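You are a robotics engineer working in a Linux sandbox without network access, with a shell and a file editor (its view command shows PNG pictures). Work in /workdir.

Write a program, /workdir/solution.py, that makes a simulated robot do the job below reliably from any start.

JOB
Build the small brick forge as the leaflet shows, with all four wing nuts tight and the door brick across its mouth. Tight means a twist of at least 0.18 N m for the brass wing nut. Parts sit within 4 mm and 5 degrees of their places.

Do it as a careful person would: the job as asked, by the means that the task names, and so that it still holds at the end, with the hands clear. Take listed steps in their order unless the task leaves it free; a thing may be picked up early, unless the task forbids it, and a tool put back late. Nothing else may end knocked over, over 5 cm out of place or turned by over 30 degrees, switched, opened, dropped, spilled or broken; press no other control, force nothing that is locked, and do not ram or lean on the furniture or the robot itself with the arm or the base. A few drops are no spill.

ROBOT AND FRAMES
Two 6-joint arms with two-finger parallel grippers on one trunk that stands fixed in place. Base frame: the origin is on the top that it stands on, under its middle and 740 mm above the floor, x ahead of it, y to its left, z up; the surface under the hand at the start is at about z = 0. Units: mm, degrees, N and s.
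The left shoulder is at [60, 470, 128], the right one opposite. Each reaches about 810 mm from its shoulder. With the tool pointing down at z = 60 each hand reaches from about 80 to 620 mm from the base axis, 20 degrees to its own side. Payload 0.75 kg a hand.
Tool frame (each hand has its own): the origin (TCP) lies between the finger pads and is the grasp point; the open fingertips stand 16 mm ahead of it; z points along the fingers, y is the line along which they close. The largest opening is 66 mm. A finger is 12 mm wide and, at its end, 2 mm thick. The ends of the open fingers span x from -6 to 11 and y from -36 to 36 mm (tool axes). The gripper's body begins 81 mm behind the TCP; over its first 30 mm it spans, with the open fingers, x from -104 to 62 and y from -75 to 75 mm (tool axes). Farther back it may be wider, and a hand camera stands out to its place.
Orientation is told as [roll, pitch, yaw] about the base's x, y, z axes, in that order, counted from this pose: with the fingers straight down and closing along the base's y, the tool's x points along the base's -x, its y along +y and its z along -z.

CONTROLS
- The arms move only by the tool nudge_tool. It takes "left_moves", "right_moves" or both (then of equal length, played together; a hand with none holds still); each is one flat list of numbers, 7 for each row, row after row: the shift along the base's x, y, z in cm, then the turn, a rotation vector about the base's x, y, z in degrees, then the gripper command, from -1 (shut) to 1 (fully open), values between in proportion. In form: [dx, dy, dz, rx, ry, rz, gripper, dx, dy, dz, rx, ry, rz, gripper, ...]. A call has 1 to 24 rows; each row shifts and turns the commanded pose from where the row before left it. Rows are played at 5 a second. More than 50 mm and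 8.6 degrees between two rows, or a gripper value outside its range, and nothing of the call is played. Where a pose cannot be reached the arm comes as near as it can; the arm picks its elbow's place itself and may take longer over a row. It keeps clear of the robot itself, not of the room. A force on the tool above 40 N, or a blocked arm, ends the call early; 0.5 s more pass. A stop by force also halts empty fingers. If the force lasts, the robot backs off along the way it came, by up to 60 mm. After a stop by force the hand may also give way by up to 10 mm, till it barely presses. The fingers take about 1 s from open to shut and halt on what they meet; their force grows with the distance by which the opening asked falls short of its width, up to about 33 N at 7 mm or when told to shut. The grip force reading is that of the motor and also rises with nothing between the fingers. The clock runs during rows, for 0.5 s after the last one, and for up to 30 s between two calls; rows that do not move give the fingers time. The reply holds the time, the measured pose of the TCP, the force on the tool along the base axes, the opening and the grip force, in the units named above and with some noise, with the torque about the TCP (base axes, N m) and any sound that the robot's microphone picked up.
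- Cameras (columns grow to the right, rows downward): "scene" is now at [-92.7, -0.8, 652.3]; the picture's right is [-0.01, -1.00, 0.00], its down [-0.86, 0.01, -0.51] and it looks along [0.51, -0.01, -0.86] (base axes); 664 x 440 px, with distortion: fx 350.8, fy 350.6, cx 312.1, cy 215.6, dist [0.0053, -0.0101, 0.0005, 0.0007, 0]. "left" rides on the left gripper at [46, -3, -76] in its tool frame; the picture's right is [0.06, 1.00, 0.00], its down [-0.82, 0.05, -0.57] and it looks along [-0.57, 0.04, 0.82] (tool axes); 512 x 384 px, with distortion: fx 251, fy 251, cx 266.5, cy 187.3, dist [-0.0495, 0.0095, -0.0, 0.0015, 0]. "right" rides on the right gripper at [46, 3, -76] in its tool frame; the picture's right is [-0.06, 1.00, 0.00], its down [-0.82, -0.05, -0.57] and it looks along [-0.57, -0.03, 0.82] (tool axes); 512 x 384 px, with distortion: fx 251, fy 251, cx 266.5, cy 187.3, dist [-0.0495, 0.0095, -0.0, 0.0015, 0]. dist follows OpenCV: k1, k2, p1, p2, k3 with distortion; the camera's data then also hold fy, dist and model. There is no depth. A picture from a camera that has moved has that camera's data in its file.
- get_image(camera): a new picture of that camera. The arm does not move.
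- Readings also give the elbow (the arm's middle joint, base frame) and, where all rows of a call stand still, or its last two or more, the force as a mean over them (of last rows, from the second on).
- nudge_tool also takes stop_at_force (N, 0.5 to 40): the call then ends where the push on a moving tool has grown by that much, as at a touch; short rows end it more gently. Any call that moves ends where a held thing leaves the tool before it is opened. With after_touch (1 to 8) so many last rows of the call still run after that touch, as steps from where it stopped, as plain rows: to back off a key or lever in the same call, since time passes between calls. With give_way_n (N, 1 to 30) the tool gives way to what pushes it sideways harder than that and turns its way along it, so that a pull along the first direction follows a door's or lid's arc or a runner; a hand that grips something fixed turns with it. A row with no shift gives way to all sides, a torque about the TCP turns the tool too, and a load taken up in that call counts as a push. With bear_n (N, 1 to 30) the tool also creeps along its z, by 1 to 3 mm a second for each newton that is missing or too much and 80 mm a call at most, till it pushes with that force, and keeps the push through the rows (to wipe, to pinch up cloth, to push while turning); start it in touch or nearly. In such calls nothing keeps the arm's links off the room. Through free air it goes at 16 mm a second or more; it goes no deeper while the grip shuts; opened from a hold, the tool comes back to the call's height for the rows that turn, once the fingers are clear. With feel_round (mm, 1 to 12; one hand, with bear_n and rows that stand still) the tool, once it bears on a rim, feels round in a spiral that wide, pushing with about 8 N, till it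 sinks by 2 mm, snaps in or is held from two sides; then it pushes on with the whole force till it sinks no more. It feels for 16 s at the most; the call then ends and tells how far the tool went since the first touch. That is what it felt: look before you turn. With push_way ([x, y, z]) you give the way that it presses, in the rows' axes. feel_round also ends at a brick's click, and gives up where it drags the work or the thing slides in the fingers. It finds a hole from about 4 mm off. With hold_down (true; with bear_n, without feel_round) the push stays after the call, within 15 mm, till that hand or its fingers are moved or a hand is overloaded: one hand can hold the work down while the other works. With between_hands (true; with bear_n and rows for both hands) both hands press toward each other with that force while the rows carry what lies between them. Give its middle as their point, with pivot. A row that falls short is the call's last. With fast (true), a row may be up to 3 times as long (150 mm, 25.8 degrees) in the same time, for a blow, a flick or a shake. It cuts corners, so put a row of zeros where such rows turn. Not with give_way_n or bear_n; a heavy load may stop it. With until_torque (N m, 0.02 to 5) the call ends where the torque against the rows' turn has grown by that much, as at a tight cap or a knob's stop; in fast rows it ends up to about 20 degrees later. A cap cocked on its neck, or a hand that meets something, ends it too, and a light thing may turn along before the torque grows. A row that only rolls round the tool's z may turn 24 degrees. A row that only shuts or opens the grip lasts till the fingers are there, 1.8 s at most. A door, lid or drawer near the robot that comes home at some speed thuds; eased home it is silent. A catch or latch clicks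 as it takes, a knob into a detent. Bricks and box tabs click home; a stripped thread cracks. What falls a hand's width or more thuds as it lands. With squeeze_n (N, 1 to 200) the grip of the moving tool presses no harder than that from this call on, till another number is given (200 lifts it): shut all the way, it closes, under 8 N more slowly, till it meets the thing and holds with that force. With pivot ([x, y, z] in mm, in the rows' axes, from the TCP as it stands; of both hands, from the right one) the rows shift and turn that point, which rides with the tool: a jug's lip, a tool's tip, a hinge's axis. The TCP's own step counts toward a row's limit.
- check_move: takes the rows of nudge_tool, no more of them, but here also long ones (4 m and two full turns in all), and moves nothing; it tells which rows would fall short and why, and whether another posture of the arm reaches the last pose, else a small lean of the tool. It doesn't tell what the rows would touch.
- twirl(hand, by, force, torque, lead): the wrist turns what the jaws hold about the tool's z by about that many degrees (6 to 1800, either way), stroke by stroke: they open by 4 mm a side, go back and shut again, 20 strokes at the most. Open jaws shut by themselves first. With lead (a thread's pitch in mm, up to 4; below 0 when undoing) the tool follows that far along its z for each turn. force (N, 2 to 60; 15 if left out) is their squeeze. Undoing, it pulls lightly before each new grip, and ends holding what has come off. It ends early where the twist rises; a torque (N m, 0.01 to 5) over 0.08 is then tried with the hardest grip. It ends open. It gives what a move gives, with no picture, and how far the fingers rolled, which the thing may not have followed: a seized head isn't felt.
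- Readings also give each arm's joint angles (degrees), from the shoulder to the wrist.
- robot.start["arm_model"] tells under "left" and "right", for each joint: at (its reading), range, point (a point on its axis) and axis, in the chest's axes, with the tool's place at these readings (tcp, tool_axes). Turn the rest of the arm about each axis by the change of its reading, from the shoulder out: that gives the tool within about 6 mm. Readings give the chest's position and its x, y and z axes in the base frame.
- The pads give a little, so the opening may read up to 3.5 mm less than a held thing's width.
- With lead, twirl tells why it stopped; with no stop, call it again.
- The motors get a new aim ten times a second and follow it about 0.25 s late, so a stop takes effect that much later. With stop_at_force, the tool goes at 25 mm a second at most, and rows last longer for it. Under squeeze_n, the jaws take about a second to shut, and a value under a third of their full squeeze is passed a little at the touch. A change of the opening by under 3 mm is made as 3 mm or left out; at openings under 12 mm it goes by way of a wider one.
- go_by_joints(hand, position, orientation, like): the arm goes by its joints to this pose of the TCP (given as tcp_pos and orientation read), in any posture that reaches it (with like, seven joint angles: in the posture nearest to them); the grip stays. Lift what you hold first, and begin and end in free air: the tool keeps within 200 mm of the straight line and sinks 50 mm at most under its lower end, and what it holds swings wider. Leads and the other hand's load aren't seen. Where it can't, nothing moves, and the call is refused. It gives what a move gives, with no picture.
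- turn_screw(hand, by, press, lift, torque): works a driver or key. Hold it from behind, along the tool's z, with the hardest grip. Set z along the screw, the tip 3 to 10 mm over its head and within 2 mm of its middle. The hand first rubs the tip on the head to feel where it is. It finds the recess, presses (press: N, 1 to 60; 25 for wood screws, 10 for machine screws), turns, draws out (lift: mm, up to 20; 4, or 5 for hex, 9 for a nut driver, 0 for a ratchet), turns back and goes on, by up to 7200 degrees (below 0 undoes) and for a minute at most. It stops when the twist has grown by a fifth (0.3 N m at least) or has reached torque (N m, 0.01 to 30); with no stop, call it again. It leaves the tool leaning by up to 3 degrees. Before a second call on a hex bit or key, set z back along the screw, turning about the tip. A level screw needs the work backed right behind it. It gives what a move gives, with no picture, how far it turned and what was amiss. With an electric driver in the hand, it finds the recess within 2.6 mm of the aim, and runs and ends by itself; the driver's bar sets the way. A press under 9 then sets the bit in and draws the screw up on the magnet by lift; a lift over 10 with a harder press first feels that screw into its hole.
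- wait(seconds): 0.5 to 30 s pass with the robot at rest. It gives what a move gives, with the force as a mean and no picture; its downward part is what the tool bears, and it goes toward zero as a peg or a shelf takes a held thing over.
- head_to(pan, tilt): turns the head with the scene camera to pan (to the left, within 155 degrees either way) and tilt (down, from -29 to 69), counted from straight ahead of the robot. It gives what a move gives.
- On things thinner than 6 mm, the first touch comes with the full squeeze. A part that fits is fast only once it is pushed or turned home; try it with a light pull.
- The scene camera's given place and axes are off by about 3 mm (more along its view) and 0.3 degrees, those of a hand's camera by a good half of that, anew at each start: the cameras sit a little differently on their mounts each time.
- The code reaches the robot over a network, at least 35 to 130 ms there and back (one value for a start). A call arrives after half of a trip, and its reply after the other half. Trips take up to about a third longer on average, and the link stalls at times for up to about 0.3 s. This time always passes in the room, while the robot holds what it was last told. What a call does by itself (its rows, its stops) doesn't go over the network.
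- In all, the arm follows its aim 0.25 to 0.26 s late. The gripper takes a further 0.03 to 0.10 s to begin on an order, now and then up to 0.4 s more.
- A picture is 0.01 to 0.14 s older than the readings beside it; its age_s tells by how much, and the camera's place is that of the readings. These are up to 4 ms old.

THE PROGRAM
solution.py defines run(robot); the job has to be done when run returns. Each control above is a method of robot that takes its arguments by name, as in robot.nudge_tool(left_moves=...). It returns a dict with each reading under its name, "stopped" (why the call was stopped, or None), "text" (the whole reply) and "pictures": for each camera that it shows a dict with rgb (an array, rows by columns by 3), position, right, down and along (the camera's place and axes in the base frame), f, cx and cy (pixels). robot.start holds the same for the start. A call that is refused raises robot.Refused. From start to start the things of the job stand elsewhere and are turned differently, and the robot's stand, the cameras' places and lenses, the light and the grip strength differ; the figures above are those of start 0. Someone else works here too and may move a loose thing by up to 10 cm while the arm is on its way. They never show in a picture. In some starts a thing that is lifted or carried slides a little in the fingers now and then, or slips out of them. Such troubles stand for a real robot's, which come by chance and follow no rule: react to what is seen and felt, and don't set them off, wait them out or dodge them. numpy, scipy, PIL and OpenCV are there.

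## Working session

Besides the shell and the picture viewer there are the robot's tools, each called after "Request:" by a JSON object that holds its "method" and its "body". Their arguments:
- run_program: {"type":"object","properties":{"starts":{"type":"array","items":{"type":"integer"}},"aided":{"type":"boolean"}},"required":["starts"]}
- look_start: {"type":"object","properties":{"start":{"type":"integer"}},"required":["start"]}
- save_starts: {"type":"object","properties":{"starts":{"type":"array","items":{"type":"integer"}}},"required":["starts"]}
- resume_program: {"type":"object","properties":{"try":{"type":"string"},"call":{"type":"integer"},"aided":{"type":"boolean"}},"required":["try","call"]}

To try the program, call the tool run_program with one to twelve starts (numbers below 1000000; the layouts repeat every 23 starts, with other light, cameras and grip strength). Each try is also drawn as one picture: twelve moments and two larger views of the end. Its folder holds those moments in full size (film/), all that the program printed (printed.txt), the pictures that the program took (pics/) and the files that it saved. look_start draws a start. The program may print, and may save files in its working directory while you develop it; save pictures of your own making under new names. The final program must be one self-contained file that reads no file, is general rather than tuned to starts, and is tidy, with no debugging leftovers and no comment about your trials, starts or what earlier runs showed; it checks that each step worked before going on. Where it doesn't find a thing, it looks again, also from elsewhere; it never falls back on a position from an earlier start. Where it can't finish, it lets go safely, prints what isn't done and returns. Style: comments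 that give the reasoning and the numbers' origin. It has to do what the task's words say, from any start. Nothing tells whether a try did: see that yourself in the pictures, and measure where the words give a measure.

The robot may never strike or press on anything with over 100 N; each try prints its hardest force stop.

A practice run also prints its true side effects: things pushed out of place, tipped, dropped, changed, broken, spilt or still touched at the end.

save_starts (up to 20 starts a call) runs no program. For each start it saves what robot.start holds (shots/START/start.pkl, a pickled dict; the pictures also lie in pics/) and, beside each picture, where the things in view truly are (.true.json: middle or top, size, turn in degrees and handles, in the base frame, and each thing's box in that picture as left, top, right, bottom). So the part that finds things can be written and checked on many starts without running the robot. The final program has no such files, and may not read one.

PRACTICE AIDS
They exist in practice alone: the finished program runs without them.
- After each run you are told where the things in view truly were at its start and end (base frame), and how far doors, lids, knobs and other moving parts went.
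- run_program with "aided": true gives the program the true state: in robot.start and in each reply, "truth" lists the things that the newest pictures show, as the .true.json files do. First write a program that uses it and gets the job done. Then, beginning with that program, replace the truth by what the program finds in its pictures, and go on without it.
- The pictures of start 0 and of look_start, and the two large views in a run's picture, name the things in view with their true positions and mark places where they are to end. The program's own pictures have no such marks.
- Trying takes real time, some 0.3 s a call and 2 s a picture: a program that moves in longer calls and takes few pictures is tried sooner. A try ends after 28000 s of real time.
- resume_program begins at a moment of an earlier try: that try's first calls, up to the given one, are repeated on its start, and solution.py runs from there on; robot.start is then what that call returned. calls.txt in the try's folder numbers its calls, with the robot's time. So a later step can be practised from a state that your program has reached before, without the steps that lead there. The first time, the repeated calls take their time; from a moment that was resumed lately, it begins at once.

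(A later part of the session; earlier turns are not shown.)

```bash
cd /workdir; cat src/60_plan*
```

```text
# ---------------------------------------------------------------------------
# Planning: grips, chains of pick and place, and paths that keep clear of everything known.
# ---------------------------------------------------------------------------

DOWN = turn(X, 180)  # a tool that points down, its camera towards +x
RACK = Shape([box((-48, 48), (-30, 30), (-14.5, -2.5), 12)])  # about a strap that lies on it
HOVER = 50.0  # how far over its grip a hand stops to look
NUT_RIGHTED = pose((0, 0, 3.2)) @ turn(X, 20)  # let go from here, a nut drops onto its boss

# tool: its pose in the part's frame; width: what the fingers close on; spread: what they must clear on the way.
Grip = collections.namedtuple("Grip", "tool width spread cost")
# tool: the pose of the hand; opening: of the fingers there; drop: how far the part is let go over its place.
Stop = collections.namedtuple("Stop", "arm grip tool opening drop cost")
# A place in the forge or on the table. gate: the height over it from which the part has to be lined up.
Goal = collections.namedtuple("Goal", "T gate final")


def raised(T, height):
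    return pose(Z * height) @ T


def grip_at(point, heading, lean, depth):
    """A tool over a point, which lies depth mm ahead of the TCP. It leans about the line of closing,
    towards its camera if lean is positive."""
    return pose(point) @ turn(Z, heading) @ turn(Y, lean) @ DOWN @ pose((0, 0, -depth))


def is_lying(kind, T):
    return abs(T[2, 2]) < 0.7 if kind is not NUT else T[2, 2] < 0.7


@functools.lru_cache(None)
def grips(kind, lying):
    """The ways to hold a part. Upright costs least; a lean brings the wrist nearer to the shoulder."""
    found = []
    if kind is NUT and lying:
        # By the wing tips; or, only to lay it down elsewhere, by the two faces of its boss.
        # Both ways the lower corner of the fingertips is down on the table.
        ways = [(move(NUT_LYING, (0, 0, 12)), heading, lean, 32.4, 32.4, abs(lean) / 40 + (heading < 0) * 0.5)
                for heading, leans in ((90, (0, 12, -12, -25, -38, -42)), (-90, (0, -25, 25, 42, 46))) for lean in leans]
        ways += [((0, 3.5, 5), heading, lean, 9.5, 27, 2 + abs(lean) / 40) for heading in (0, 180) for lean in (0, -15, 15, -30, 30)]
        for point, heading, lean, *rest in ways:
            T = grip_at(point, heading, lean, 13.5) @ pose((-2.5 * math.sin(lean * DEG), 0, 0))
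            T = raised(T, 0.3 - move(T, [(6, 0, 16), (-6, 0, 16)])[:, 2].min())
            found.append(Grip(inv(NUT_LYING) @ T, *rest))
    elif kind is NUT:
        found = [Grip(grip_at((0, 0, 12), heading, lean, 6.5), 32.4, 32.4, abs(lean) / 8)
                 for heading in (90, -90) for lean in (0, -8, 8, -16, 16, -24, 24)]
    elif kind is BURNER:  # by the tube between collar and bell, with the camera above so that it sees the foot
        found = [Grip(grip_at((0, 0, 79), heading, lean, 4), 21, 38, (lean + 60) ** 2 / 100)
                 for heading in range(0, 360, 15) for lean in (-60, -52, -68)]
    elif kind is DOOR:  # by the knob
        found = [Grip(grip_at((0, 0, 67), heading, lean, 5), 18.8, 18.8, abs(lean) / 25 + (lean > 0) * 0.5 + (heading % 180 != 90) * 0.3)
                 for heading in range(0, 360, 15) for lean in (0, -20, 20, -35, 35, -50, -62)]
    else:
        length, width, height = kind.shape.high - kind.shape.low
        # A part with holes is held off its middle, so that the camera looks straight down the nearer hole.
        aside = {WALL: 14, ROOF: 20, STRAP: 18}.get(kind, 0)
        # The fingertips end this far under the top: as low as the neighbours in the forge allow.
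        sunk = {WALL: (24, 18), SHORT: (22, 17), SOCKET: (19,), STRAP: (7.5, 4.6)}.get(kind, (24,))
        depth = 13 if kind is STRAP else 8
        for heading, lean, tips in itertools.product((0, 180), (0, -8, 8, -12, 12, -17, 17, -25, 25, -35, 35, -45), sunk):
            T = turn(Z, heading) @ grip_at((aside, 0, height / 2 - tips + 16 - depth), 0, lean, depth)
            if kind is STRAP:
                T = raised(T, height / 2 - tips - move(T, [(6, 0, 16), (-6, 0, 16)])[:, 2].min())
            found.append(Grip(T, width, width, abs(lean) / (8 if kind is STRAP else 20) + (lean > 0) * 0.3 + (sunk[0] - tips) / 4))
    return sorted(found, key=lambda grip: grip.cost)


def forge_goal(kind, T):
    """The goal for a part whose place is T, with what stands in its way: rods, neighbours or the lip."""
    foot = T[2, 3] + kind.shape.low[2]
    top = {SHORT: foot + 32, SOCKET: 134, BURNER: 158, DOOR: 46}.get(kind, ROD_TOP)
    return Goal(T, top - foot, True)


class Planner:
    def __init__(self, world):
        self.world = world

    def obstacles(self, *but):
        found = [(t.shape, t.T) for t in self.world.known() if t not in but and t.parent not in self.world.arms]
        return found + [(RACK, T) for T in self.world.rack if not any(t.kind is STRAP for t in but)] + [(FIXTURES, np.eye(4))]

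    def room(self, arm, q, opening, obstacles, enough, load=None, table=True):
        """The least distance of the hand, the forearm and a load (shape, pose in the hand) from the obstacles."""
        T = arm.tool_at(q)
        hand = gripper(round(opening))
        bodies = [(hand, T)] + ([(load[0], T @ load[1])] if load else [])
        room = enough
        for shape, at in bodies:
            heights = move(at, shape.corners)[:, 2]
            room = min(room, heights.min() if table or heights.min() < -0.1 else heights[:32].min() - 3)
            for other in obstacles:
                room = min(room, clearance(shape, at, *other, enough))
        balls = arm.balls(q)[3:]
        room = min(room, balls[:, 2].min() - 45)
        for shape, at in obstacles:
            if norm(balls - move(at, shape.middle), axis=1).min() < shape.radius + 45 + enough:
                room = min(room, shape.distance(move(inv(at), balls)).min() - 45)
        return room

    def within(self, arm, T):
        """A quick test of whether the wrist can be near this pose at all."""
        return norm(T[:3, 3] - HAND * T[:3, 2] - arm.shoulder) < 612

    def strain(self, *postures):
        """A cost for working near the end of a joint's range, where there is little room to correct."""
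        return max(np.clip(1 - np.minimum(q - LOW, HIGH - q) / [10, 8, 22, 20, 14, 15], 0, 1).sum() for q in postures) * 2

    def take_hold(self, arm, kind, T, grip, obstacles):
        """The stop at which an arm can take a part at T with this grip, or None."""
        tool = T @ grip.tool
        postures = self.within(arm, raised(tool, 20)) and [arm.reach(raised(tool, h)) for h in (0, HOVER - 15)]
        if not postures or any(q is None for q in postures):
            return None
        for penalty, extra in ((0, 20), (0.3, 12), (1.0, 7)):
            opening = min(OPEN, grip.spread + extra)
            if self.room(arm, postures[0], opening, obstacles, 8, table=False) > (5 if extra > 7 else 1.5):
                middle = arm.angles_for(raised(tool, 17))
                if min(self.room(arm, q, opening, obstacles, 8) for q in (middle, postures[1])) > 3:
                    return Stop(arm, grip, tool, opening, 0, grip.cost + penalty + self.strain(*postures))
        return None

    def set_in(self, arm, kind, goal, grip, obstacles, margin=2.4):
        """The stop at which an arm with this grip can let go of a part at a goal, or None."""
        tool = goal.T @ grip.tool
        entry = self.entry(kind, goal, tool)
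        postures = self.within(arm, entry) and [arm.reach(tool), arm.reach(entry)]
        if not postures or any(q is None for q in postures):
            return None
        opening = min(OPEN, grip.spread + 9)
        # Where the hand would meet the rods, or its fingertips what lies under a strap, it lets go a little early.
        for drop in (0, 3, 5, 7, 9, 11, 13, 15) if goal.final and kind in (WALL, SHORT) else (0, 3, 5) if kind is STRAP else (0,):
            q = arm.reach(raised(tool, drop))
            if q is not None and self.room(arm, q, opening, obstacles, 8, table=False) > (margin if goal.final else 6):
                way = [arm.angles_for(raised(tool, h)) for h in np.linspace(drop, entry[2, 3] - tool[2, 3], 4)[1:]]
                if min(self.room(arm, q, opening, obstacles, 8) for q in way) > margin:
                    cost = drop / (5 if kind is SHORT else 10) + self.strain(*postures)
                    return Stop(arm, grip, tool, opening, drop, cost)
        return None

    def entry(self, kind, goal, tool):
        """Where the way in begins: over everything that the part has to pass."""
        if kind is DOOR and goal.final:
            return pose(-18 * self.world.base.T[:3, 0]) @ raised(tool, 30)
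        return raised(tool, goal.gate + (12 if kind in (NUT, SHORT) else 32 if kind is SOCKET and goal.final else 18))

    def turned(self, kind, goal):
        """The goal in each turn of the part that comes to the same."""
        if not goal.final:
            return [goal]
        angles = range(0, 360, 15) if kind in (NUT, BURNER) else (0, 180)
        return [goal._replace(T=goal.T @ turn(Z, angle)) for angle in angles]

    def picks(self, kind, T, obstacles, choices, most=None):
        stops = (self.take_hold(arm, kind, T, grip, obstacles) for arm, grip in choices)
        return sorted(itertools.islice(filter(None, stops), most), key=lambda stop: stop.cost)

    def endings(self, kind, goal, obstacles):
        """The better ways to hold a part as it goes to its goal, each as (stop, turn of the goal)."""
        found, tried = [], {}
        for grip, arm in itertools.product(grips(kind, False), self.world.arms):
            if found and grip.cost > 2.5 + min(stop.cost + stop.grip.cost for stop, _ in found):
                break
            stops = []
            for end in self.turned(kind, goal):
                key = arm, tuple(np.round(end.T @ grip.tool, 2).ravel())  # other grips and turns give the same pose
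                if key not in tried:
                    tried[key] = self.set_in(arm, kind, end, grip, obstacles)
                if tried[key]:
                    stops.append((tried[key]._replace(grip=grip), end))
            found += sorted(stops, key=lambda pair: pair[0].cost)[:1]
        return found

    def route(self, thing, goal):
        """The first pick and place of the cheapest way to bring a part to its goal: (cost, pick, goal, place)."""
        kind, obstacles = thing.kind, self.obstacles(thing)
        lying = is_lying(kind, thing.T)
        endings = self.endings(kind, goal, obstacles)
        if not endings:
            return None
        direct = [(pick.cost + place.cost, pick, end, place) for place, end in ([] if lying else endings)
                  for pick in self.picks(kind, thing.T, obstacles, [(place.arm, place.grip)])]
        best = min(direct, key=lambda way: way[0], default=None)
        onward = [(stop.arm, stop.grip, stop.cost) for stop, _ in endings]
        if best and best[0] < 3 + min(grip.cost + cost for _, grip, cost in onward):
            return best
        now = self.picks(kind, thing.T, obstacles, [(arm, grip) for grip in grips(kind, lying) for arm in self.world.arms], 30)
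        if not now:
            return best
        if kind is NUT and lying:
            return self.right_nut(thing, now, onward, obstacles)
        rest = NUT_STANDING if kind is NUT else kind.rests[-1 if kind is STRAP else 0]
        relay = self.by_way_of_table(kind, thing.T, now, rest, rest, onward, obstacles)
        return min(filter(None, (best, relay)), key=lambda way: way[0], default=None)

    def right_nut(self, nut, now, onward, obstacles):
        """A nut taken with the hand leaning over its wings and let go with the opposite lean stands up.
        Where there is no room for that, it is first laid down somewhere else."""
        def leaning(grip):
            return (NUT_RIGHTED @ grip.tool)[2, 2] < -0.45
        ready = [pick for pick in now if leaning(pick.grip)]
        anyhow = [(arm, grip, 2) for arm in self.world.arms for grip in grips(NUT, False)[:2]]
        way = ready and self.by_way_of_table(NUT, nut.T, ready, NUT_RIGHTED, NUT_STANDING, onward + anyhow, obstacles)
        if way:
            return way
        later = [(arm, grip, 3) for arm in {pick.arm for pick in now} for grip in grips(NUT, True) if leaning(grip)]
        return self.by_way_of_table(NUT, nut.T, now, raised(NUT_LYING, 1), NUT_LYING, later, obstacles)

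    def spots(self):
        """Poses on the table in random order."""
        for _ in range(6000):
            x, y, yaw = self.world.random.uniform((70, -420, -180), (560, 420, 180))
            if self.world.random.random() < 0.6:  # both arms reach only the strip along the middle
                y /= 2
            yield flat(x, y, 0, yaw)

    def by_way_of_table(self, kind, T, picks, let_go, rest, onward, obstacles):
        """A spot on the table where one of these picks can put the part, for one of the onward grips to take it."""
        onward = sorted(onward, key=lambda choice: choice[1].cost + choice[2])
        best, tested = None, 0
        for spot in self.spots():
            there, goal = spot @ rest, Goal(spot @ let_go, 8, False)
            givers = [pick for pick in picks if self.within(pick.arm, raised(goal.T @ pick.grip.tool, 45))]
            takers = givers and [choice for choice in onward if self.within(choice[0], raised(there @ choice[1].tool, 50))]
            if not takers:
                continue
            cost = 2 + norm(spot[:2, 3] - T[:2, 3]) / 500
            if best and cost + givers[0].cost + takers[0][1].cost + takers[0][2] > best[0] - 0.1:
                continue
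            room = min(clearance(kind.shape, there, *other, 40) for other in obstacles)
            if room < (22 if kind is NUT else 10):
                continue
            cost += (40 - room) / 30
            give = next(((pick, stop) for pick in givers[:8]
                         for stop in [self.set_in(pick.arm, kind, goal, pick.grip, obstacles)] if stop), None)
            take = give and next((stop.cost + more for arm, grip, more in takers[:10]
                                  for stop in [self.take_hold(arm, kind, there, grip, obstacles)] if stop), None)
            if take is not None and (best is None or cost + give[0].cost + give[1].cost + take < best[0]):
                best = cost + give[0].cost + give[1].cost + take, give[0], goal, give[1]
            tested += 1
            if tested > (60 if best else 400):
                break
        return best

    def path(self, arm, goal, opening):
        """Joint angles that lead from where the arm is to a goal, 22 mm clear of everything but at the two ends."""
        obstacles = self.obstacles()
        for other in self.world.arms:
            if other is not arm:
                obstacles.append((gripper(OPEN), other.T))
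        load = arm.load and (arm.load.shape, arm.load.local)
        ends = [(arm.tool_at(q)[:3, 3], min(22, self.room(arm, q, opening, obstacles, 22, load)) - 1.5) for q in (arm.q, goal)]

        def free(a, b, most=22):
            count = math.ceil((np.abs(b - a) * DEG * [550, 550, 400, 220, 220, 120]).sum() / 22) + 1
            for s in sorted(np.linspace(0, 1, count), key=lambda s: abs(s - 0.5) * 7 % 1):
                q = a + s * (b - a)
                here = arm.tool_at(q)[:3, 3]
                need = min([most] + [room + 0.25 * max(0, norm(here - end) - 25) for end, room in ends])
                if self.room(arm, q, opening, obstacles, 22, load) < need - 0.01:
                    return False
            return True

        def over(q, height):
            """Straight up from q; where the arm is too short for that, the wrist draws in as it rises."""
            T = raised(arm.tool_at(q), height)
            inward = unit((arm.shoulder - T[:3, 3]) * [1, 1, 0])
            tries = (arm.reach(twisted(T, np.r_[inward * pull, np.cross(Z, inward) * lean * DEG]))
                     for lean, pull in ((0, 0), (5, 0), (10, 0), (16, 0), (22, 10), (25, 40), (25, 90)))
            return next((up for up in tries if up is not None), q)

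        if free(arm.q, goal):
            return [goal]
        starts, finishes = [[arm.q]], [[goal]]
        for height in (30, 60, 95, 135, 180):
            for ways, (_, room) in zip((starts, finishes), ends):
                up = over(ways[0][0], height)
                if free(ways[-1][-1], up, min(room, 10)):
                    ways.append(ways[-1] + [up])
            for a, b in itertools.product(starts[-2:], finishes[-2:]):
                if free(a[-1], b[-1]):
                    return a[1:] + b[::-1]
        for _ in range(150):
            a, b = (ways[self.world.random.integers(len(ways))] for ways in (starts, finishes))
            via = a[-1] + (b[-1] - a[-1]) * self.world.random.random() + self.world.random.normal(size=6) * [15, 12, 15, 10, 10, 30]
            via = np.clip(via - [0, 12, 0, 0, 0, 0], LOW, HIGH)
            if free(a[-1], via) and free(via, b[-1]):
                return a[1:] + [via] + b[::-1]
        raise Trouble(f"no clear path for the {arm.side} arm")
```

```bash
cd /workdir; cat src/70_job*
```

```text
# ---------------------------------------------------------------------------
# The job: finding the parts, taking them, and putting them in place.
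# ---------------------------------------------------------------------------

# How a part may sit in the fingers, in the tool's axes: the pads fix it across, but not along them.
IN_HAND = spread((1.5, 0.7, 1.5), (1.0, 2.5, 1.0))
CARRIED = spread((1.0, 0.1, 1.0), (0.3, 1.5, 0.3))
SLID = spread((7, 1.5, 6), (3, 14, 3))


class Job:
    def __init__(self, robot):
        self.robot = robot
        self.world = World(robot)
        self.plan = Planner(self.world)
        self.done = {}  # the part that was built in at each step

    # ----- Moving about -----

    def travel(self, arm, T, opening=None):
        """Takes a hand through free air to a pose, after the other one has made way."""
        goal = arm.reach(T)
        if goal is None:
            raise Trouble(f"the {arm.side} arm does not reach that far")
        if opening is not None:
            arm.opening = opening
        arm.follow(self.plan.path(arm, goal, arm.width if arm.load else max(arm.width, arm.opening)), 30 if arm.load else 42)

    def park(self, arm):
        side = np.sign(arm.shoulder[1])
        T = grip_at((230, 540 * side, 270), 180 + 25 * side, 0, 0)
        if gap(arm.T, T)[0] > 40:
            self.travel(arm, T)

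    def make_way(self, arm):
        for other in self.world.arms:
            if other is not arm:
                self.park(other)

    def rise(self, arm, height):
        """Straight up by a height, or as much of it as the arm can."""
        heights = [h for h in np.linspace(height, 0, 9) if arm.reach(raised(arm.T, h)) is not None]
        if heights and heights[0] > 0:
            arm.follow(arm.line(raised(arm.T, heights[0])), 14)

    # ----- Finding things -----

    def missing(self):
        return [kind for kind in KINDS if len(self.world.known(kind)) < kind.count]

    def look(self, arm):
        """A picture from a hand. What it holds may have slid, and is then sought more widely."""
        world, load = self.world, arm.load
        if load:
            world.loosen(load, CARRIED)
        picture = world.look(arm.side)
        if load and picture.supports.get(load, 0) < 0.55:
            world.loosen(load, SLID)
            picture.supports.update(world.fit(picture, [load]))
        for thing in world.known():
            if thing.doubts > (0 if thing.merit < 0.75 else 1) and thing.parent is None and thing is not world.base:
                self.refind(picture, thing)
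        if NUT in self.missing():
            world.spot_nuts(picture)
        return picture

    def refind(self, picture, thing):
        """Forgets a thing and looks for it near where it was: someone may have moved it by 10 cm."""
        near = thing.T[:3, 3]
        self.world.lose(thing)
        return self.world.detect(picture, [thing.kind], near, 120 + thing.shape.radius, usual=False)

    def survey(self):
        """Three pictures from the head, with the arms out of the way. Clear finds go first, so that
        they can account for their pixels before the doubtful ones are weighed."""
        world, pictures = self.world, []
        for arm in world.arms:
            self.park(arm)
        for pan in (28, -28, 0):
            self.robot.head_to(pan=pan, tilt=55)
            pictures.insert(0, world.look("scene"))
            for thing in world.known():
                if thing.doubts > 0 and thing.parent is None and (thing is not world.base or not self.done):
                    world.lose(thing)
        for kinds, least, usual in (([BASE, LEAFLET], 0.5, True), (KINDS, 0.75, True), (KINDS, 0.75, True), (KINDS, 0.62, False)):
            for picture in pictures:
                world.recall(picture)
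                world.detect(picture, [kind for kind in kinds if kind is not NUT], usual=usual, least=least)
        for picture in pictures:
            world.recall(picture)
            world.spot_nuts(picture)

    def view(self, arm, point, height):
        """Shows a hand's camera a point on the table from about a height."""
        outward = yaw_of(pose(R=np.c_[unit((point - arm.shoulder) * [1, 1, 0]), Y, Z]))
        for rise, lean, aside in itertools.product((0, 50), (0, -15, 15, -30, 30), (150, -150, 90, -90, 30, -30)):
            T = grip_at(point, outward + aside, lean, 0)
            camera = T @ self.world.eyes[arm.side].local
            # The fingers hide the lower half of the picture, so the point is put above its middle.
            sight = unit(camera[:3, 2] - 0.3 * camera[:3, 1])
            T = pose(point + sight * (height + rise + 76) / sight[2] - camera[:3, 3]) @ T
            q = arm.reach(T)
            if q is not None and self.plan.strain(q) < 1 and self.plan.room(arm, q, OPEN, self.plan.obstacles(), 35) >= 35:
                self.make_way(arm)
                self.travel(arm, T, OPEN)
                return self.look(arm)
        return None

    def calibrate(self):
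        """Each hand looks at its side of the table, which tells its errors before it comes near anything."""
        for arm in self.world.arms:
            side = np.sign(arm.shoulder[1])
            for x, y in ((280, 330), (420, 200), (260, 110)):
                picture = self.view(arm, np.array([x, side * y, 0.0]), 215)
                if picture:
                    self.world.detect(picture, [kind for kind in self.missing() if kind is not NUT], least=0.7)

    def seek(self, kind):
        """Looks for a missing part: from the head, then with the hands over the whole table."""
        def found():
            return any(not thing.built_in for thing in self.world.known(kind))
        self.survey()
        places = [np.array([x, y, 0.0]) for x in (120, 330, 540) for y in range(-600, 601, 200)]
        # What the head cannot see lies behind other things, most of all behind the forge.
        places.sort(key=lambda p: norm(p - self.world.base.T[:3, 3] - 170 * X) if self.world.known(BASE) else 0)
        for point in places:
            if found():
                return
            for arm in sorted(self.world.arms, key=lambda arm: norm(arm.shoulder - point)):
                picture = self.view(arm, point, 170)
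                if picture:
                    if kind is not NUT:
                        self.world.detect(picture, [kind], usual=False)
                    break
        if not found():
            raise Trouble(f"no loose {kind.name} is to be seen")

    # ----- Taking and placing -----

    def inspect(self, thing):
        """Has a hand look closely at a part of which only the place is known."""
        spot = thing.T[:3, 3] * [1, 1, 0]
        for arm in sorted(self.world.arms, key=lambda arm: norm(arm.shoulder - spot)):
            picture = self.view(arm, spot, 60) or self.view(arm, spot, 140)
            if picture:
                self.world.lose(thing)
                if self.world.detect(picture, [thing.kind], spot, 40, usual=False):
                    return
                self.world.spot_nuts(picture)
                raise Trouble(f"the {thing.kind.name} is not where it was seen")
        self.world.lose(thing)
        raise Trouble(f"no hand gets to see the {thing.kind.name}")

    def verify(self, arm, thing, planned):
        """Looks at a part that is about to be taken, which has to be near where the plan had it."""
        self.world.loosen(thing, spread(1, 1) * ON_TABLE ** 2)
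        picture = self.look(arm)
        if thing.local is not None and picture.supports.get(thing, 0) < 0.5:
            self.refind(picture, thing)
        if thing.local is None or max(gap(planned, thing.T)) > 14:
            raise Trouble(f"the {thing.kind.name} is not where it was")

    def pick(self, thing, stop):
        arm, grip, world = stop.arm, stop.grip, self.world
        self.make_way(arm)
        planned = thing.T
        hover = next(T for h in (HOVER, HOVER - 15, 20) for T in [raised(stop.tool, h)] if arm.reach(T) is not None or h == 20)
        self.travel(arm, hover, stop.opening)
        self.verify(arm, thing, planned)
        if thing.kind in (NUT, STRAP, DOOR):  # small or thin: worth a closer look
            arm.follow(arm.line(raised(thing.T @ grip.tool, 22)), 14)
            self.verify(arm, thing, planned)
        if not self.plan.take_hold(arm, thing.kind, thing.T, grip, self.plan.obstacles(thing)):
            raise Trouble(f"no room for this grip on the {thing.kind.name}")
        tool = thing.T @ grip.tool
        fine = thing.kind in (NUT, STRAP)
        clear = 10 if fine else 30
        arm.follow(arm.line(raised(tool, clear)), 14)
        arm.settle(raised(tool, clear), (1.5, 1.5, 4, 1.5, 1.5, 1.5), tries=3)
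        arm.follow(arm.line(raised(tool, 2)), 10, free=False)
        if arm.miss(tool, (0, 0, 0))[2] < -10:
            raise Trouble(f"the fingers met something over the {thing.kind.name}")
        if arm.settle(tool, (0.9, 0.9, 0.8, 1, 1, 1) if fine else (1.5, 1.5, 1.5, 1, 1, 1), (0, 0, 12), tries=5) > 3:
            raise Trouble(f"the fingers do not get down round the {thing.kind.name}")
        held = inv(arm.T) @ thing.T
        arm.set_opening(0)
        if not -4.5 < arm.width - grip.width < 2.5:
            world.loosen(thing, spread(8, 10) * ON_TABLE ** 2)
            raise Trouble(f"the fingers closed to {arm.width:.1f} mm on the {thing.kind.name}")
        # The pads centre the part and square it up; along them it stays where it was.
        shift = twist_between(inv(grip.tool), held) * [1, 0, 1, 0, 1, 0]
        world.set(thing, arm.T @ twisted(inv(grip.tool), shift), IN_HAND, arm)
        arm.load = thing
        self.rise(arm, 30)
        self.check_load(arm)

    def check_load(self, arm):
        """Looks at what a hand holds, and returns the picture."""
        if arm.width < 4:
            raise Trouble(f"the {arm.load.kind.name} has left the fingers")
        picture = self.look(arm)
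        if picture.supports.get(arm.load, 0) < 0.4:
            raise Trouble(f"the {arm.load.kind.name} does not show in the fingers")
        return picture

    def place(self, goal, stop):
        """Brings the part in a hand to a goal and lets go."""
        arm, world, plan = stop.arm, self.world, self.plan
        thing, kind = arm.load, arm.load.kind
        frame = Node(local=np.eye(4)) if not goal.final else world.known(SOCKET)[0] if kind is BURNER else world.base
        local = inv(frame.T) @ goal.T

        def tool(height):
            return raised(frame.T @ local, height) @ inv(thing.local)

        self.travel(arm, plan.entry(kind, goal, tool(0)))
        if goal.final:
            self.check_load(arm)
            grip = stop.grip._replace(tool=inv(thing.local))
            stop = plan.set_in(arm, kind, goal._replace(T=frame.T @ local), grip, plan.obstacles(thing), 1.0)
            if stop is None:
                raise Trouble(f"the {kind.name} sits badly in the fingers")
            self.thread_in(arm, tool, goal.gate)
        arm.follow(arm.line(tool(stop.drop + 2)), 9, free=not goal.final)
        if kind in (SHORT, SOCKET, DOOR) and goal.final:  # no rod guides these
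            self.look(arm)
            arm.settle(tool(stop.drop + 2), (0.9, 0.9, 2, 1.5, 1.5, 1), tries=3)
        arm.follow([arm.dipped(arm.q, arm.miss(tool(stop.drop - 1), (0, 0, 0))[2] * -1)], 9, free=False)
        if arm.miss(tool(stop.drop), (0, 0, 0))[2] < -6:
            raise Trouble(f"the {kind.name} does not go down")
        self.let_go(arm, stop.opening, frame.T @ local)
        self.rise(arm, 45)

    def thread_in(self, arm, tool, gate):
        """Lines a part up just over its rods or its gap, and lowers it the first few mm."""
        thing = arm.load
        foot = move(thing.local, Z * thing.shape.low[2])
        snug = {SHORT: 0.8, SOCKET: 0.6, DOOR: 1.0}.get(thing.kind, 0.45)
        slack = (snug, snug, 1.5, 0.7, 0.7, snug * (8 if thing.kind in (NUT, BURNER) else 0.8))
        for attempt in range(10):
            def ready():
                return arm.tool_at(arm.dipped(arm.angles_for(tool(gate)), -4))
            arm.follow(arm.line(ready()), 10)
            self.check_load(arm)
            arm.settle(ready(), slack, foot)
            arm.follow([arm.dipped(arm.q, 11 - arm.miss(ready(), foot)[2])], 6, free=False)
            if arm.miss(tool(gate), foot)[2] > 2.5:
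                return
            self.check_load(arm)
            arm.follow([arm.dipped(arm.q, -5)], 6, free=False)
        raise Trouble(f"the {thing.kind.name} does not go in")

    def let_go(self, arm, opening, T):
        """Opens the fingers; the part is then expected at T."""
        thing = arm.load
        arm.set_opening(opening)
        arm.load = None
        self.world.set(thing, T, spread((2, 2, 1), (0.5, 0.5, 2)))

    # ----- The steps -----

    def carry(self, thing, goal):
        """One pick and place on the way to a goal. Returns whether the part is now there."""
        way = self.plan.route(thing, goal)
        if way is None:
            raise Trouble(f"no way to bring the {thing.kind.name} to its place")
        _, pick, end, place = way
        base = self.world.base
        local = inv(base.T) @ end.T
        self.pick(thing, pick)
        self.place(end._replace(T=base.T @ local) if end.final else end, place)
        if end.final:
            self.world.set(thing, thing.T, spread((2, 2, 2), (0.5, 0.5, 2)), base)
        if not end.final:
            thing.sketchy = thing.kind is NUT
            return False
        picture = self.look(pick.arm)
        far, angle = gap(thing.local, local)
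        if picture.supports.get(thing, 0) < 0.45 or far > 3 or angle > 3.5:
            raise Trouble(f"the {thing.kind.name} sits {far:.1f} mm and {angle:.1f} degrees off")
        thing.built_in = True
        return True

    def step(self, number):
        kind, place = STEPS[number]
        for _ in range(12):
            try:
                loose = [thing for thing in self.world.known(kind) if not thing.built_in]
                if not loose:
                    self.seek(kind)
                    continue
                goal = forge_goal(kind, self.world.base.T @ place)
                thing = min(loose, key=lambda t: norm(t.T[:2, 3] - goal.T[:2, 3]))
                if thing.sketchy:
                    self.inspect(thing)
                elif self.carry(thing, goal):
                    self.done[number] = thing
                    return
            except Trouble as trouble:
                self.recover(trouble)
        raise Trouble(f"gave up on the {kind.name}")

    def recover(self, trouble):
        for arm in self.world.arms:
            if arm.load:
                raise RuntimeError(trouble)
            if arm.T[2, 3] < 80:
                arm.set_opening(max(arm.opening, 45))
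                self.rise(arm, 50)

    def build(self):
        self.survey()
        self.calibrate()
        for number in range(len(STEPS)):
            self.step(number)
```

```bash
cd /workdir; sed -n 1,140p src/50_world.py
```

```text
# ---------------------------------------------------------------------------
# What is where. One Kalman filter holds the poses of all things together with the errors of the
# cameras and arms, so every picture of a known thing also calibrates the arm that took it.
# ---------------------------------------------------------------------------

# The head's post, which leans back, and the feet of the two arms.
FIXTURES = Shape([cone(6, 0, (0, 20), (55, 55), 20), shifted(cone(5, 0, (10, 560), (30, 30)), turn(Y, -13), 20)]
                 + [s for y in (470, -470) for s in (cone(60, y, (0, 20), (112, 112), 20), cone(60, y, (20, 150), (80, 75), 20),
                                                     box((-160, 0), (y - 60, y + 60), (0, 90), 20))])
ARM_DRIFT, HEAD_DRIFT = spread(0.5, 0.1), spread(0.5, 0.05)
ON_TABLE = np.array([1, 1, 0.03, 0.03, 0.03, 1])  # a thing that lies on something is unsure only along it


def on_table(P):
    return (P[..., 0] > -60) & (P[..., 0] < 730) & (np.abs(P[..., 1]) < 690)


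class Node:
    """A thing or a camera. Its pose is kept in the frame of what carries it: the table, the base or an arm."""

    def __init__(self, kind=None, local=None, parent=None):
        self.kind, self.local, self.parent = kind, local, parent
        self.shape = kind and kind.shape
        self.at = None
        self.unsure = False  # has to be searched for before its edges can be followed
        self.doubts = 0  # pictures in a row that should have shown it and did not
        self.sketchy = False  # only its place is known, not how it lies
        self.built_in = False
        self.merit = 0.0  # how well it fitted when it was found

    @property
    def T(self):
        return self.local if self.parent is None else self.parent.T @ self.local

    def slopes(self, size):
        """How the pose, as a twist about the origin, changes with the world's state."""
        J = np.zeros((6, size)) if self.parent is None else self.parent.slopes(size)
        J[:, self.at] = lever(self.T[:3, 3], np.eye(3) if self.parent is None else self.parent.T[:3, :3])
        return J

    def correct(self, step):
        if self.local is not None:
            self.local = twisted(self.local, step)


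class World:
    def __init__(self, robot):
        self.robot = robot
        self.random = np.random.default_rng(0)
        self.arms = [Arm(robot, side) for side in ("left", "right")]
        self.head = Node(local=np.eye(4))
        self.eyes = {"scene": Node(local=np.eye(4), parent=self.head)}
        self.eyes.update({arm.side: Node(parent=arm) for arm in self.arms})
        self.last_view = {}
        self.things = [Node(kind) for kind in KINDS for _ in range(kind.count)]
        self.base = self.things[0]
        self.rack = []  # where straps were seen on their rack, which stays behind
        self.nodes = [*self.arms, self.head, *self.eyes.values(), *self.things]
        self.size = 0
        for node in self.nodes:
            node.at = slice(self.size, self.size + getattr(node, "ERRORS", 6))
            self.size = node.at.stop
        self.P = np.zeros((self.size, self.size))
        self.reset(self.eyes["scene"], spread((3, 3, 4), 0.3))
        for arm in self.arms:
            joints = np.diag(np.square([1.5, 0.8, 0.8, 3.0, 1.5, 2.5]))
            self.reset(arm, block_diag(joints, spread(3, (0.35, 0.35, 0)), ARM_DRIFT))
            picture = Picture(robot.start["pictures"][arm.side])
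            told = inv(arm.told) @ picture.told
            mount, fit = find_mount(picture, told, arm.width, self.random)
            self.eyes[arm.side].local = mount if fit > 0.5 else told
            self.reset(self.eyes[arm.side], spread(0.4 if fit > 0.5 else 2, 0.18))

    def reset(self, node, covariance):
        self.P[node.at], self.P[:, node.at] = 0, 0
        self.P[node.at, node.at] = covariance

    def set(self, thing, T, covariance, parent=None):
        """Starts a thing afresh at a pose, which is unsure by a covariance in its parent's axes."""
        thing.parent, thing.local = parent, T if parent is None else inv(parent.T) @ T
        thing.unsure, thing.sketchy, thing.doubts = True, False, 0
        self.reset(thing, covariance)

    def set_down(self, thing, T, mm, degrees, parent=None):
        self.set(thing, T, spread(mm, degrees) * ON_TABLE ** 2, parent)

    def loosen(self, thing, covariance):
        """Allows for a thing having moved a little."""
        self.P[thing.at, thing.at] += covariance
        thing.unsure = True

    def lose(self, thing):
        thing.local, thing.parent, thing.built_in = None, None, False

    def known(self, kind=None):
        return [t for t in self.things if t.local is not None and kind in (None, t.kind)]

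    def correct(self, step):
        for node in self.nodes:
            node.correct(step[node.at])

    def take(self, camera):
        """A new picture, with the robot masked out and the colours sorted."""
        picture = Picture(self.robot.get_image(camera=camera)["pictures"][camera])
        picture.eye = eye = self.eyes[camera]
        far, angle = gap(self.last_view.get(camera, np.eye(4)), picture.told)
        self.last_view[camera] = picture.told
        if camera == "scene":
            self.recall(picture)
        else:
            # What the arm's model leaves unexplained holds for about a hand's length of travel.
            arm, kept = eye.parent, math.exp(-(far + 3 * angle) / 200)
            arm.drift = arm.drift * kept
            at = slice(arm.at.stop - 6, arm.at.stop)
            self.P[at] *= kept
            self.P[:, at] *= kept
            self.P[at, at] += (1 - kept ** 2) * ARM_DRIFT
        into = inv(eye.T)
        for arm in self.arms:
            if arm is eye.parent:
                for cloud in finger_outlines(arm.width):
                    picture.paint(picture.robot, move(inv(eye.local), cloud), 4)
                continue
            hull = 44 * unit(np.array(list(itertools.product((1, 0, -1), repeat=3))))
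            bodies = [ball + hull for ball in arm.balls(arm.q)] + [move(arm.T, s.corners) for s in gripper(OPEN).solids]
            for corners in bodies:
                if move(into, corners)[:, 2].min() > 20:
                    picture.paint(picture.robot, move(into, corners), 3)
        grid = np.mgrid[4:picture.width:12, 4:picture.height:12].reshape(2, -1).T.astype(float)
        table = self.on_plane(picture, grid, 0)
        bare = on_table(table) & picture.clear(grid)
        picture.sort_colours(grid[bare & (picture.pick(self.covered(picture), grid) == 0)])
        return picture

    def recall(self, picture):
        """Puts the head where it was for one of its pictures."""
        self.head.local = picture.told
        self.reset(self.head, HEAD_DRIFT)

    def on_plane(self, picture, pixels, z):
```

```bash
cd /workdir; cat dev/e1.py; cat dev/base.py dev/viz.py dev/tools.py; ls runs; ls runs/018_start1; ls start0 start0/pics
```

```text
def experiment(job):
    w=job.world;arm=w.arms[1];nut=arm.load
    foot=nut.local[:3,3].copy()
    def st(tag): 
        r=arm.reply;say(tag,'foot',move(inv(w.base.T),move(arm.T,foot)).round(2),'q6',round(arm.q[5],1),'e6',round(arm.aim[5]-arm.q[5],2),'F',r['right_contact_force'],'M',r['right_wrist_torque'],'w',arm.width)
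    st('start')
    rod=move(w.base.T,(51,59,0))
    def about(T,a): return pose(rod)@turn(Z,-a)@pose(-rod)@T
    T0=arm.T
    for a in (0,15,30,45,60,90):
        arm.follow(arm.line(about(T0,a)),10,free=False);st(f'turned {a}')
        arm.follow([arm.dipped(arm.q,-5)],6,free=False);st('  pull')
        up=arm.T[2,3]-T0[2,3]
        arm.follow([arm.dipped(arm.q,up+4)],6,free=False);st('  press')
        if up<1.5: break
    N=arm.T@nut.local;arm.set_opening(45);arm.load=None
    w.set(nut,flat(*rod[:2],147,yaw_of(N)),spread((.3,.3,1),(1,1,5)));job.look(arm);say('nut',brief(nut))
    checkpoint(job,10)
    # fork
    axis=arm.T[:3,2];turned=0
    def fork(z):
        y=np.cross(axis,nut.T[:3,0]);y=unit(y);R=np.c_[np.cross(y,axis),y,axis]
        T=pose(np.r_[rod[:2],z+7]-16*axis,R)
        return T
    T=fork(147);q=arm.angles_for(T);q[5]=(q[5]+120)%180-120
    foot[:]=(0,0,16)
    arm.follow([np.r_[arm.q[:5],q[5]]],40);arm.settle(arm.tool_at(q),(1,1,1,1,1,2),foot);st('fork')
    T=arm.tool_at(q)
    for k in range(22):
        arm.set_opening(17);st('shut')
        if k==0: job.look(arm)
        start=arm.aim.copy()
        if k<15:
            s=arm.play([start+[0,0,0,0,0,220]],until_torque=0.15);st(f'stroke {k} {s}')
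        else: s=True
        if s:
            for j in range(40):
                arm.play([arm.aim+[0,0,0,0,0,5]],rests=2);st(f'  tight {j}')
                if arm.q[5]>q[5]+214: break
        arm.set_opening(44)
        turned+=180
        qq=arm.angles_for(raised(T,-turned/360))
        qq[5]=q[5]
        arm.follow([qq],40);arm.settle(arm.tool_at(qq),(1.2,1.2,1.2,2,2,3),foot,tries=3)
        if k%5==4: job.look(arm)
        if s and k>18: break
import glob,sys
for f in sorted(glob.glob('/workdir/src/*.py')):
    exec(compile(open(f).read(),f,'exec'),globals())
import pickle,json
from tools import montage,start,truth
np.set_printoptions(precision=2,suppress=True,linewidth=170)
def overlay(world,p,k=1.5,gamma=0.7):
    im=cv2.resize((255*(p.rgb/255.)**gamma).astype(np.uint8),None,fx=k,fy=k,interpolation=cv2.INTER_CUBIC)
    cs,_=cv2.findContours(cv2.resize(p.robot,None,fx=k,fy=k,interpolation=cv2.INTER_NEAREST),cv2.RETR_LIST,cv2.CHAIN_APPROX_SIMPLE);cv2.drawContours(im,cs,-1,(0,160,255),1)
    th=world.known()
    for t,rows in zip(th,world.showing(p,[(t.shape,t.T) for t in th]) if th else []):
        if not len(rows): continue
        uv,n,_=p.outline(t.shape,inv(p.eye.T)@t.T,rows);o,st=p.find_edges(uv,n,1.5)
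        for u,g in zip(uv,(np.abs(o)<1.1)&(st>.2)): cv2.circle(im,tuple(np.round(((u+.5)*k-.5)*16).astype(int)),14,(0,255,0) if g else (255,0,0),-1,cv2.LINE_AA,4)
    return im
NAMES={'forge base':BASE,'wall brick':WALL,'roof brick':ROOF,'short brick':SHORT,'clamp strap':STRAP,'door brick':DOOR,'burner brick':SOCKET,'gas burner':BURNER,'brass wing nut':NUT}
def true_pose(t):
    k=NAMES[t['name']];c=t['centre'];y=t['yaw']
    if k is BASE: return flat(c[0],c[1],0,y+90)@pose((22,0,0))
    if k is NUT: return flat(c[0],c[1],0,y)@pose((0,1.3,0))@NUT_LYING
    return flat(c[0],c[1],0,y+90*(k is WALL))@k.rests[0]
import json,pickle,cv2,numpy as np
from scipy.spatial.transform import Rotation as Rot
np.set_printoptions(precision=2,suppress=True,linewidth=170)
class Cam:
    def __init__(s,d):
        s.p=np.array(d['position'],float)
        R=np.array([d['right'],d['down'],d['along']],float).T
        u,_,v=np.linalg.svd(R); s.R=u@v
        s.K=np.array([[d['f'],0,d['cx']],[0,d['fy'],d['cy']],[0,0,1.]]); s.dist=np.array(d['dist'],float)
        s.rgb=d.get('rgb')
    def proj(s,P):
        P=np.atleast_2d(np.array(P,float)); Q=(P-s.p)@s.R
        return cv2.projectPoints(Q,np.zeros(3),np.zeros(3),s.K,s.dist)[0][:,0]
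    def ray(s,uv):
        uv=np.atleast_2d(np.array(uv,float))
        n=cv2.undistortPoints(uv[:,None],s.K,s.dist)[:,0]
        return np.c_[n,np.ones(len(n))]@s.R.T
    def onz(s,uv,z):
        r=s.ray(uv); return s.p+r*((z-s.p[2])/r[:,2])[:,None]
def load(path):
    d=json.load(open(path+'.json')); d['rgb']=cv2.imread(path+'.png')[:,:,::-1].copy(); return Cam(d)
def start(n): return pickle.load(open(f'/workdir/shots/{n}/start.pkl','rb'))
def truth(n):
    seen={}
    for c in ['scene','left','right']:
        for t in json.load(open(f'/workdir/shots/{n}/pics/000_{c}.true.json'))['things']: seen[(t['name'],tuple(t['centre']))]=t
    return list(seen.values())
def montage(ims,cols,path,scale=1):
    ims=[cv2.resize(i,None,fx=scale,fy=scale,interpolation=cv2.INTER_CUBIC) if scale!=1 else i for i in ims]
    H=max(i.shape[0] for i in ims);W=max(i.shape[1] for i in ims)
    rows=(len(ims)+cols-1)//cols
    out=np.zeros((rows*H,cols*W,3),np.uint8)
    for k,i in enumerate(ims): out[k//cols*H:k//cols*H+i.shape[0],k%cols*W:k%cols*W+i.shape[1]]=i
    cv2.imwrite(path,out[:,:,::-1])
002_start1
004_start0
005_start0
006_start0
006_start23
006_start46
006_start69
007_start23
007_start3
007_start6
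008_start1
008_start7
009_start1
009_start7
010_start1
011_start1
012_start1
013_start1
014_start1
015_start1
015_start7
016_start1
017_start1
018_start1
calls.txt
film
film.png
moves.pkl
notes.txt
ov
pics
pics.pkl
printed.txt
solution.py
start0:
pics

start0/pics:
000_left.json
000_left.png
000_right.json
000_right.png
000_scene.json
000_scene.png
```

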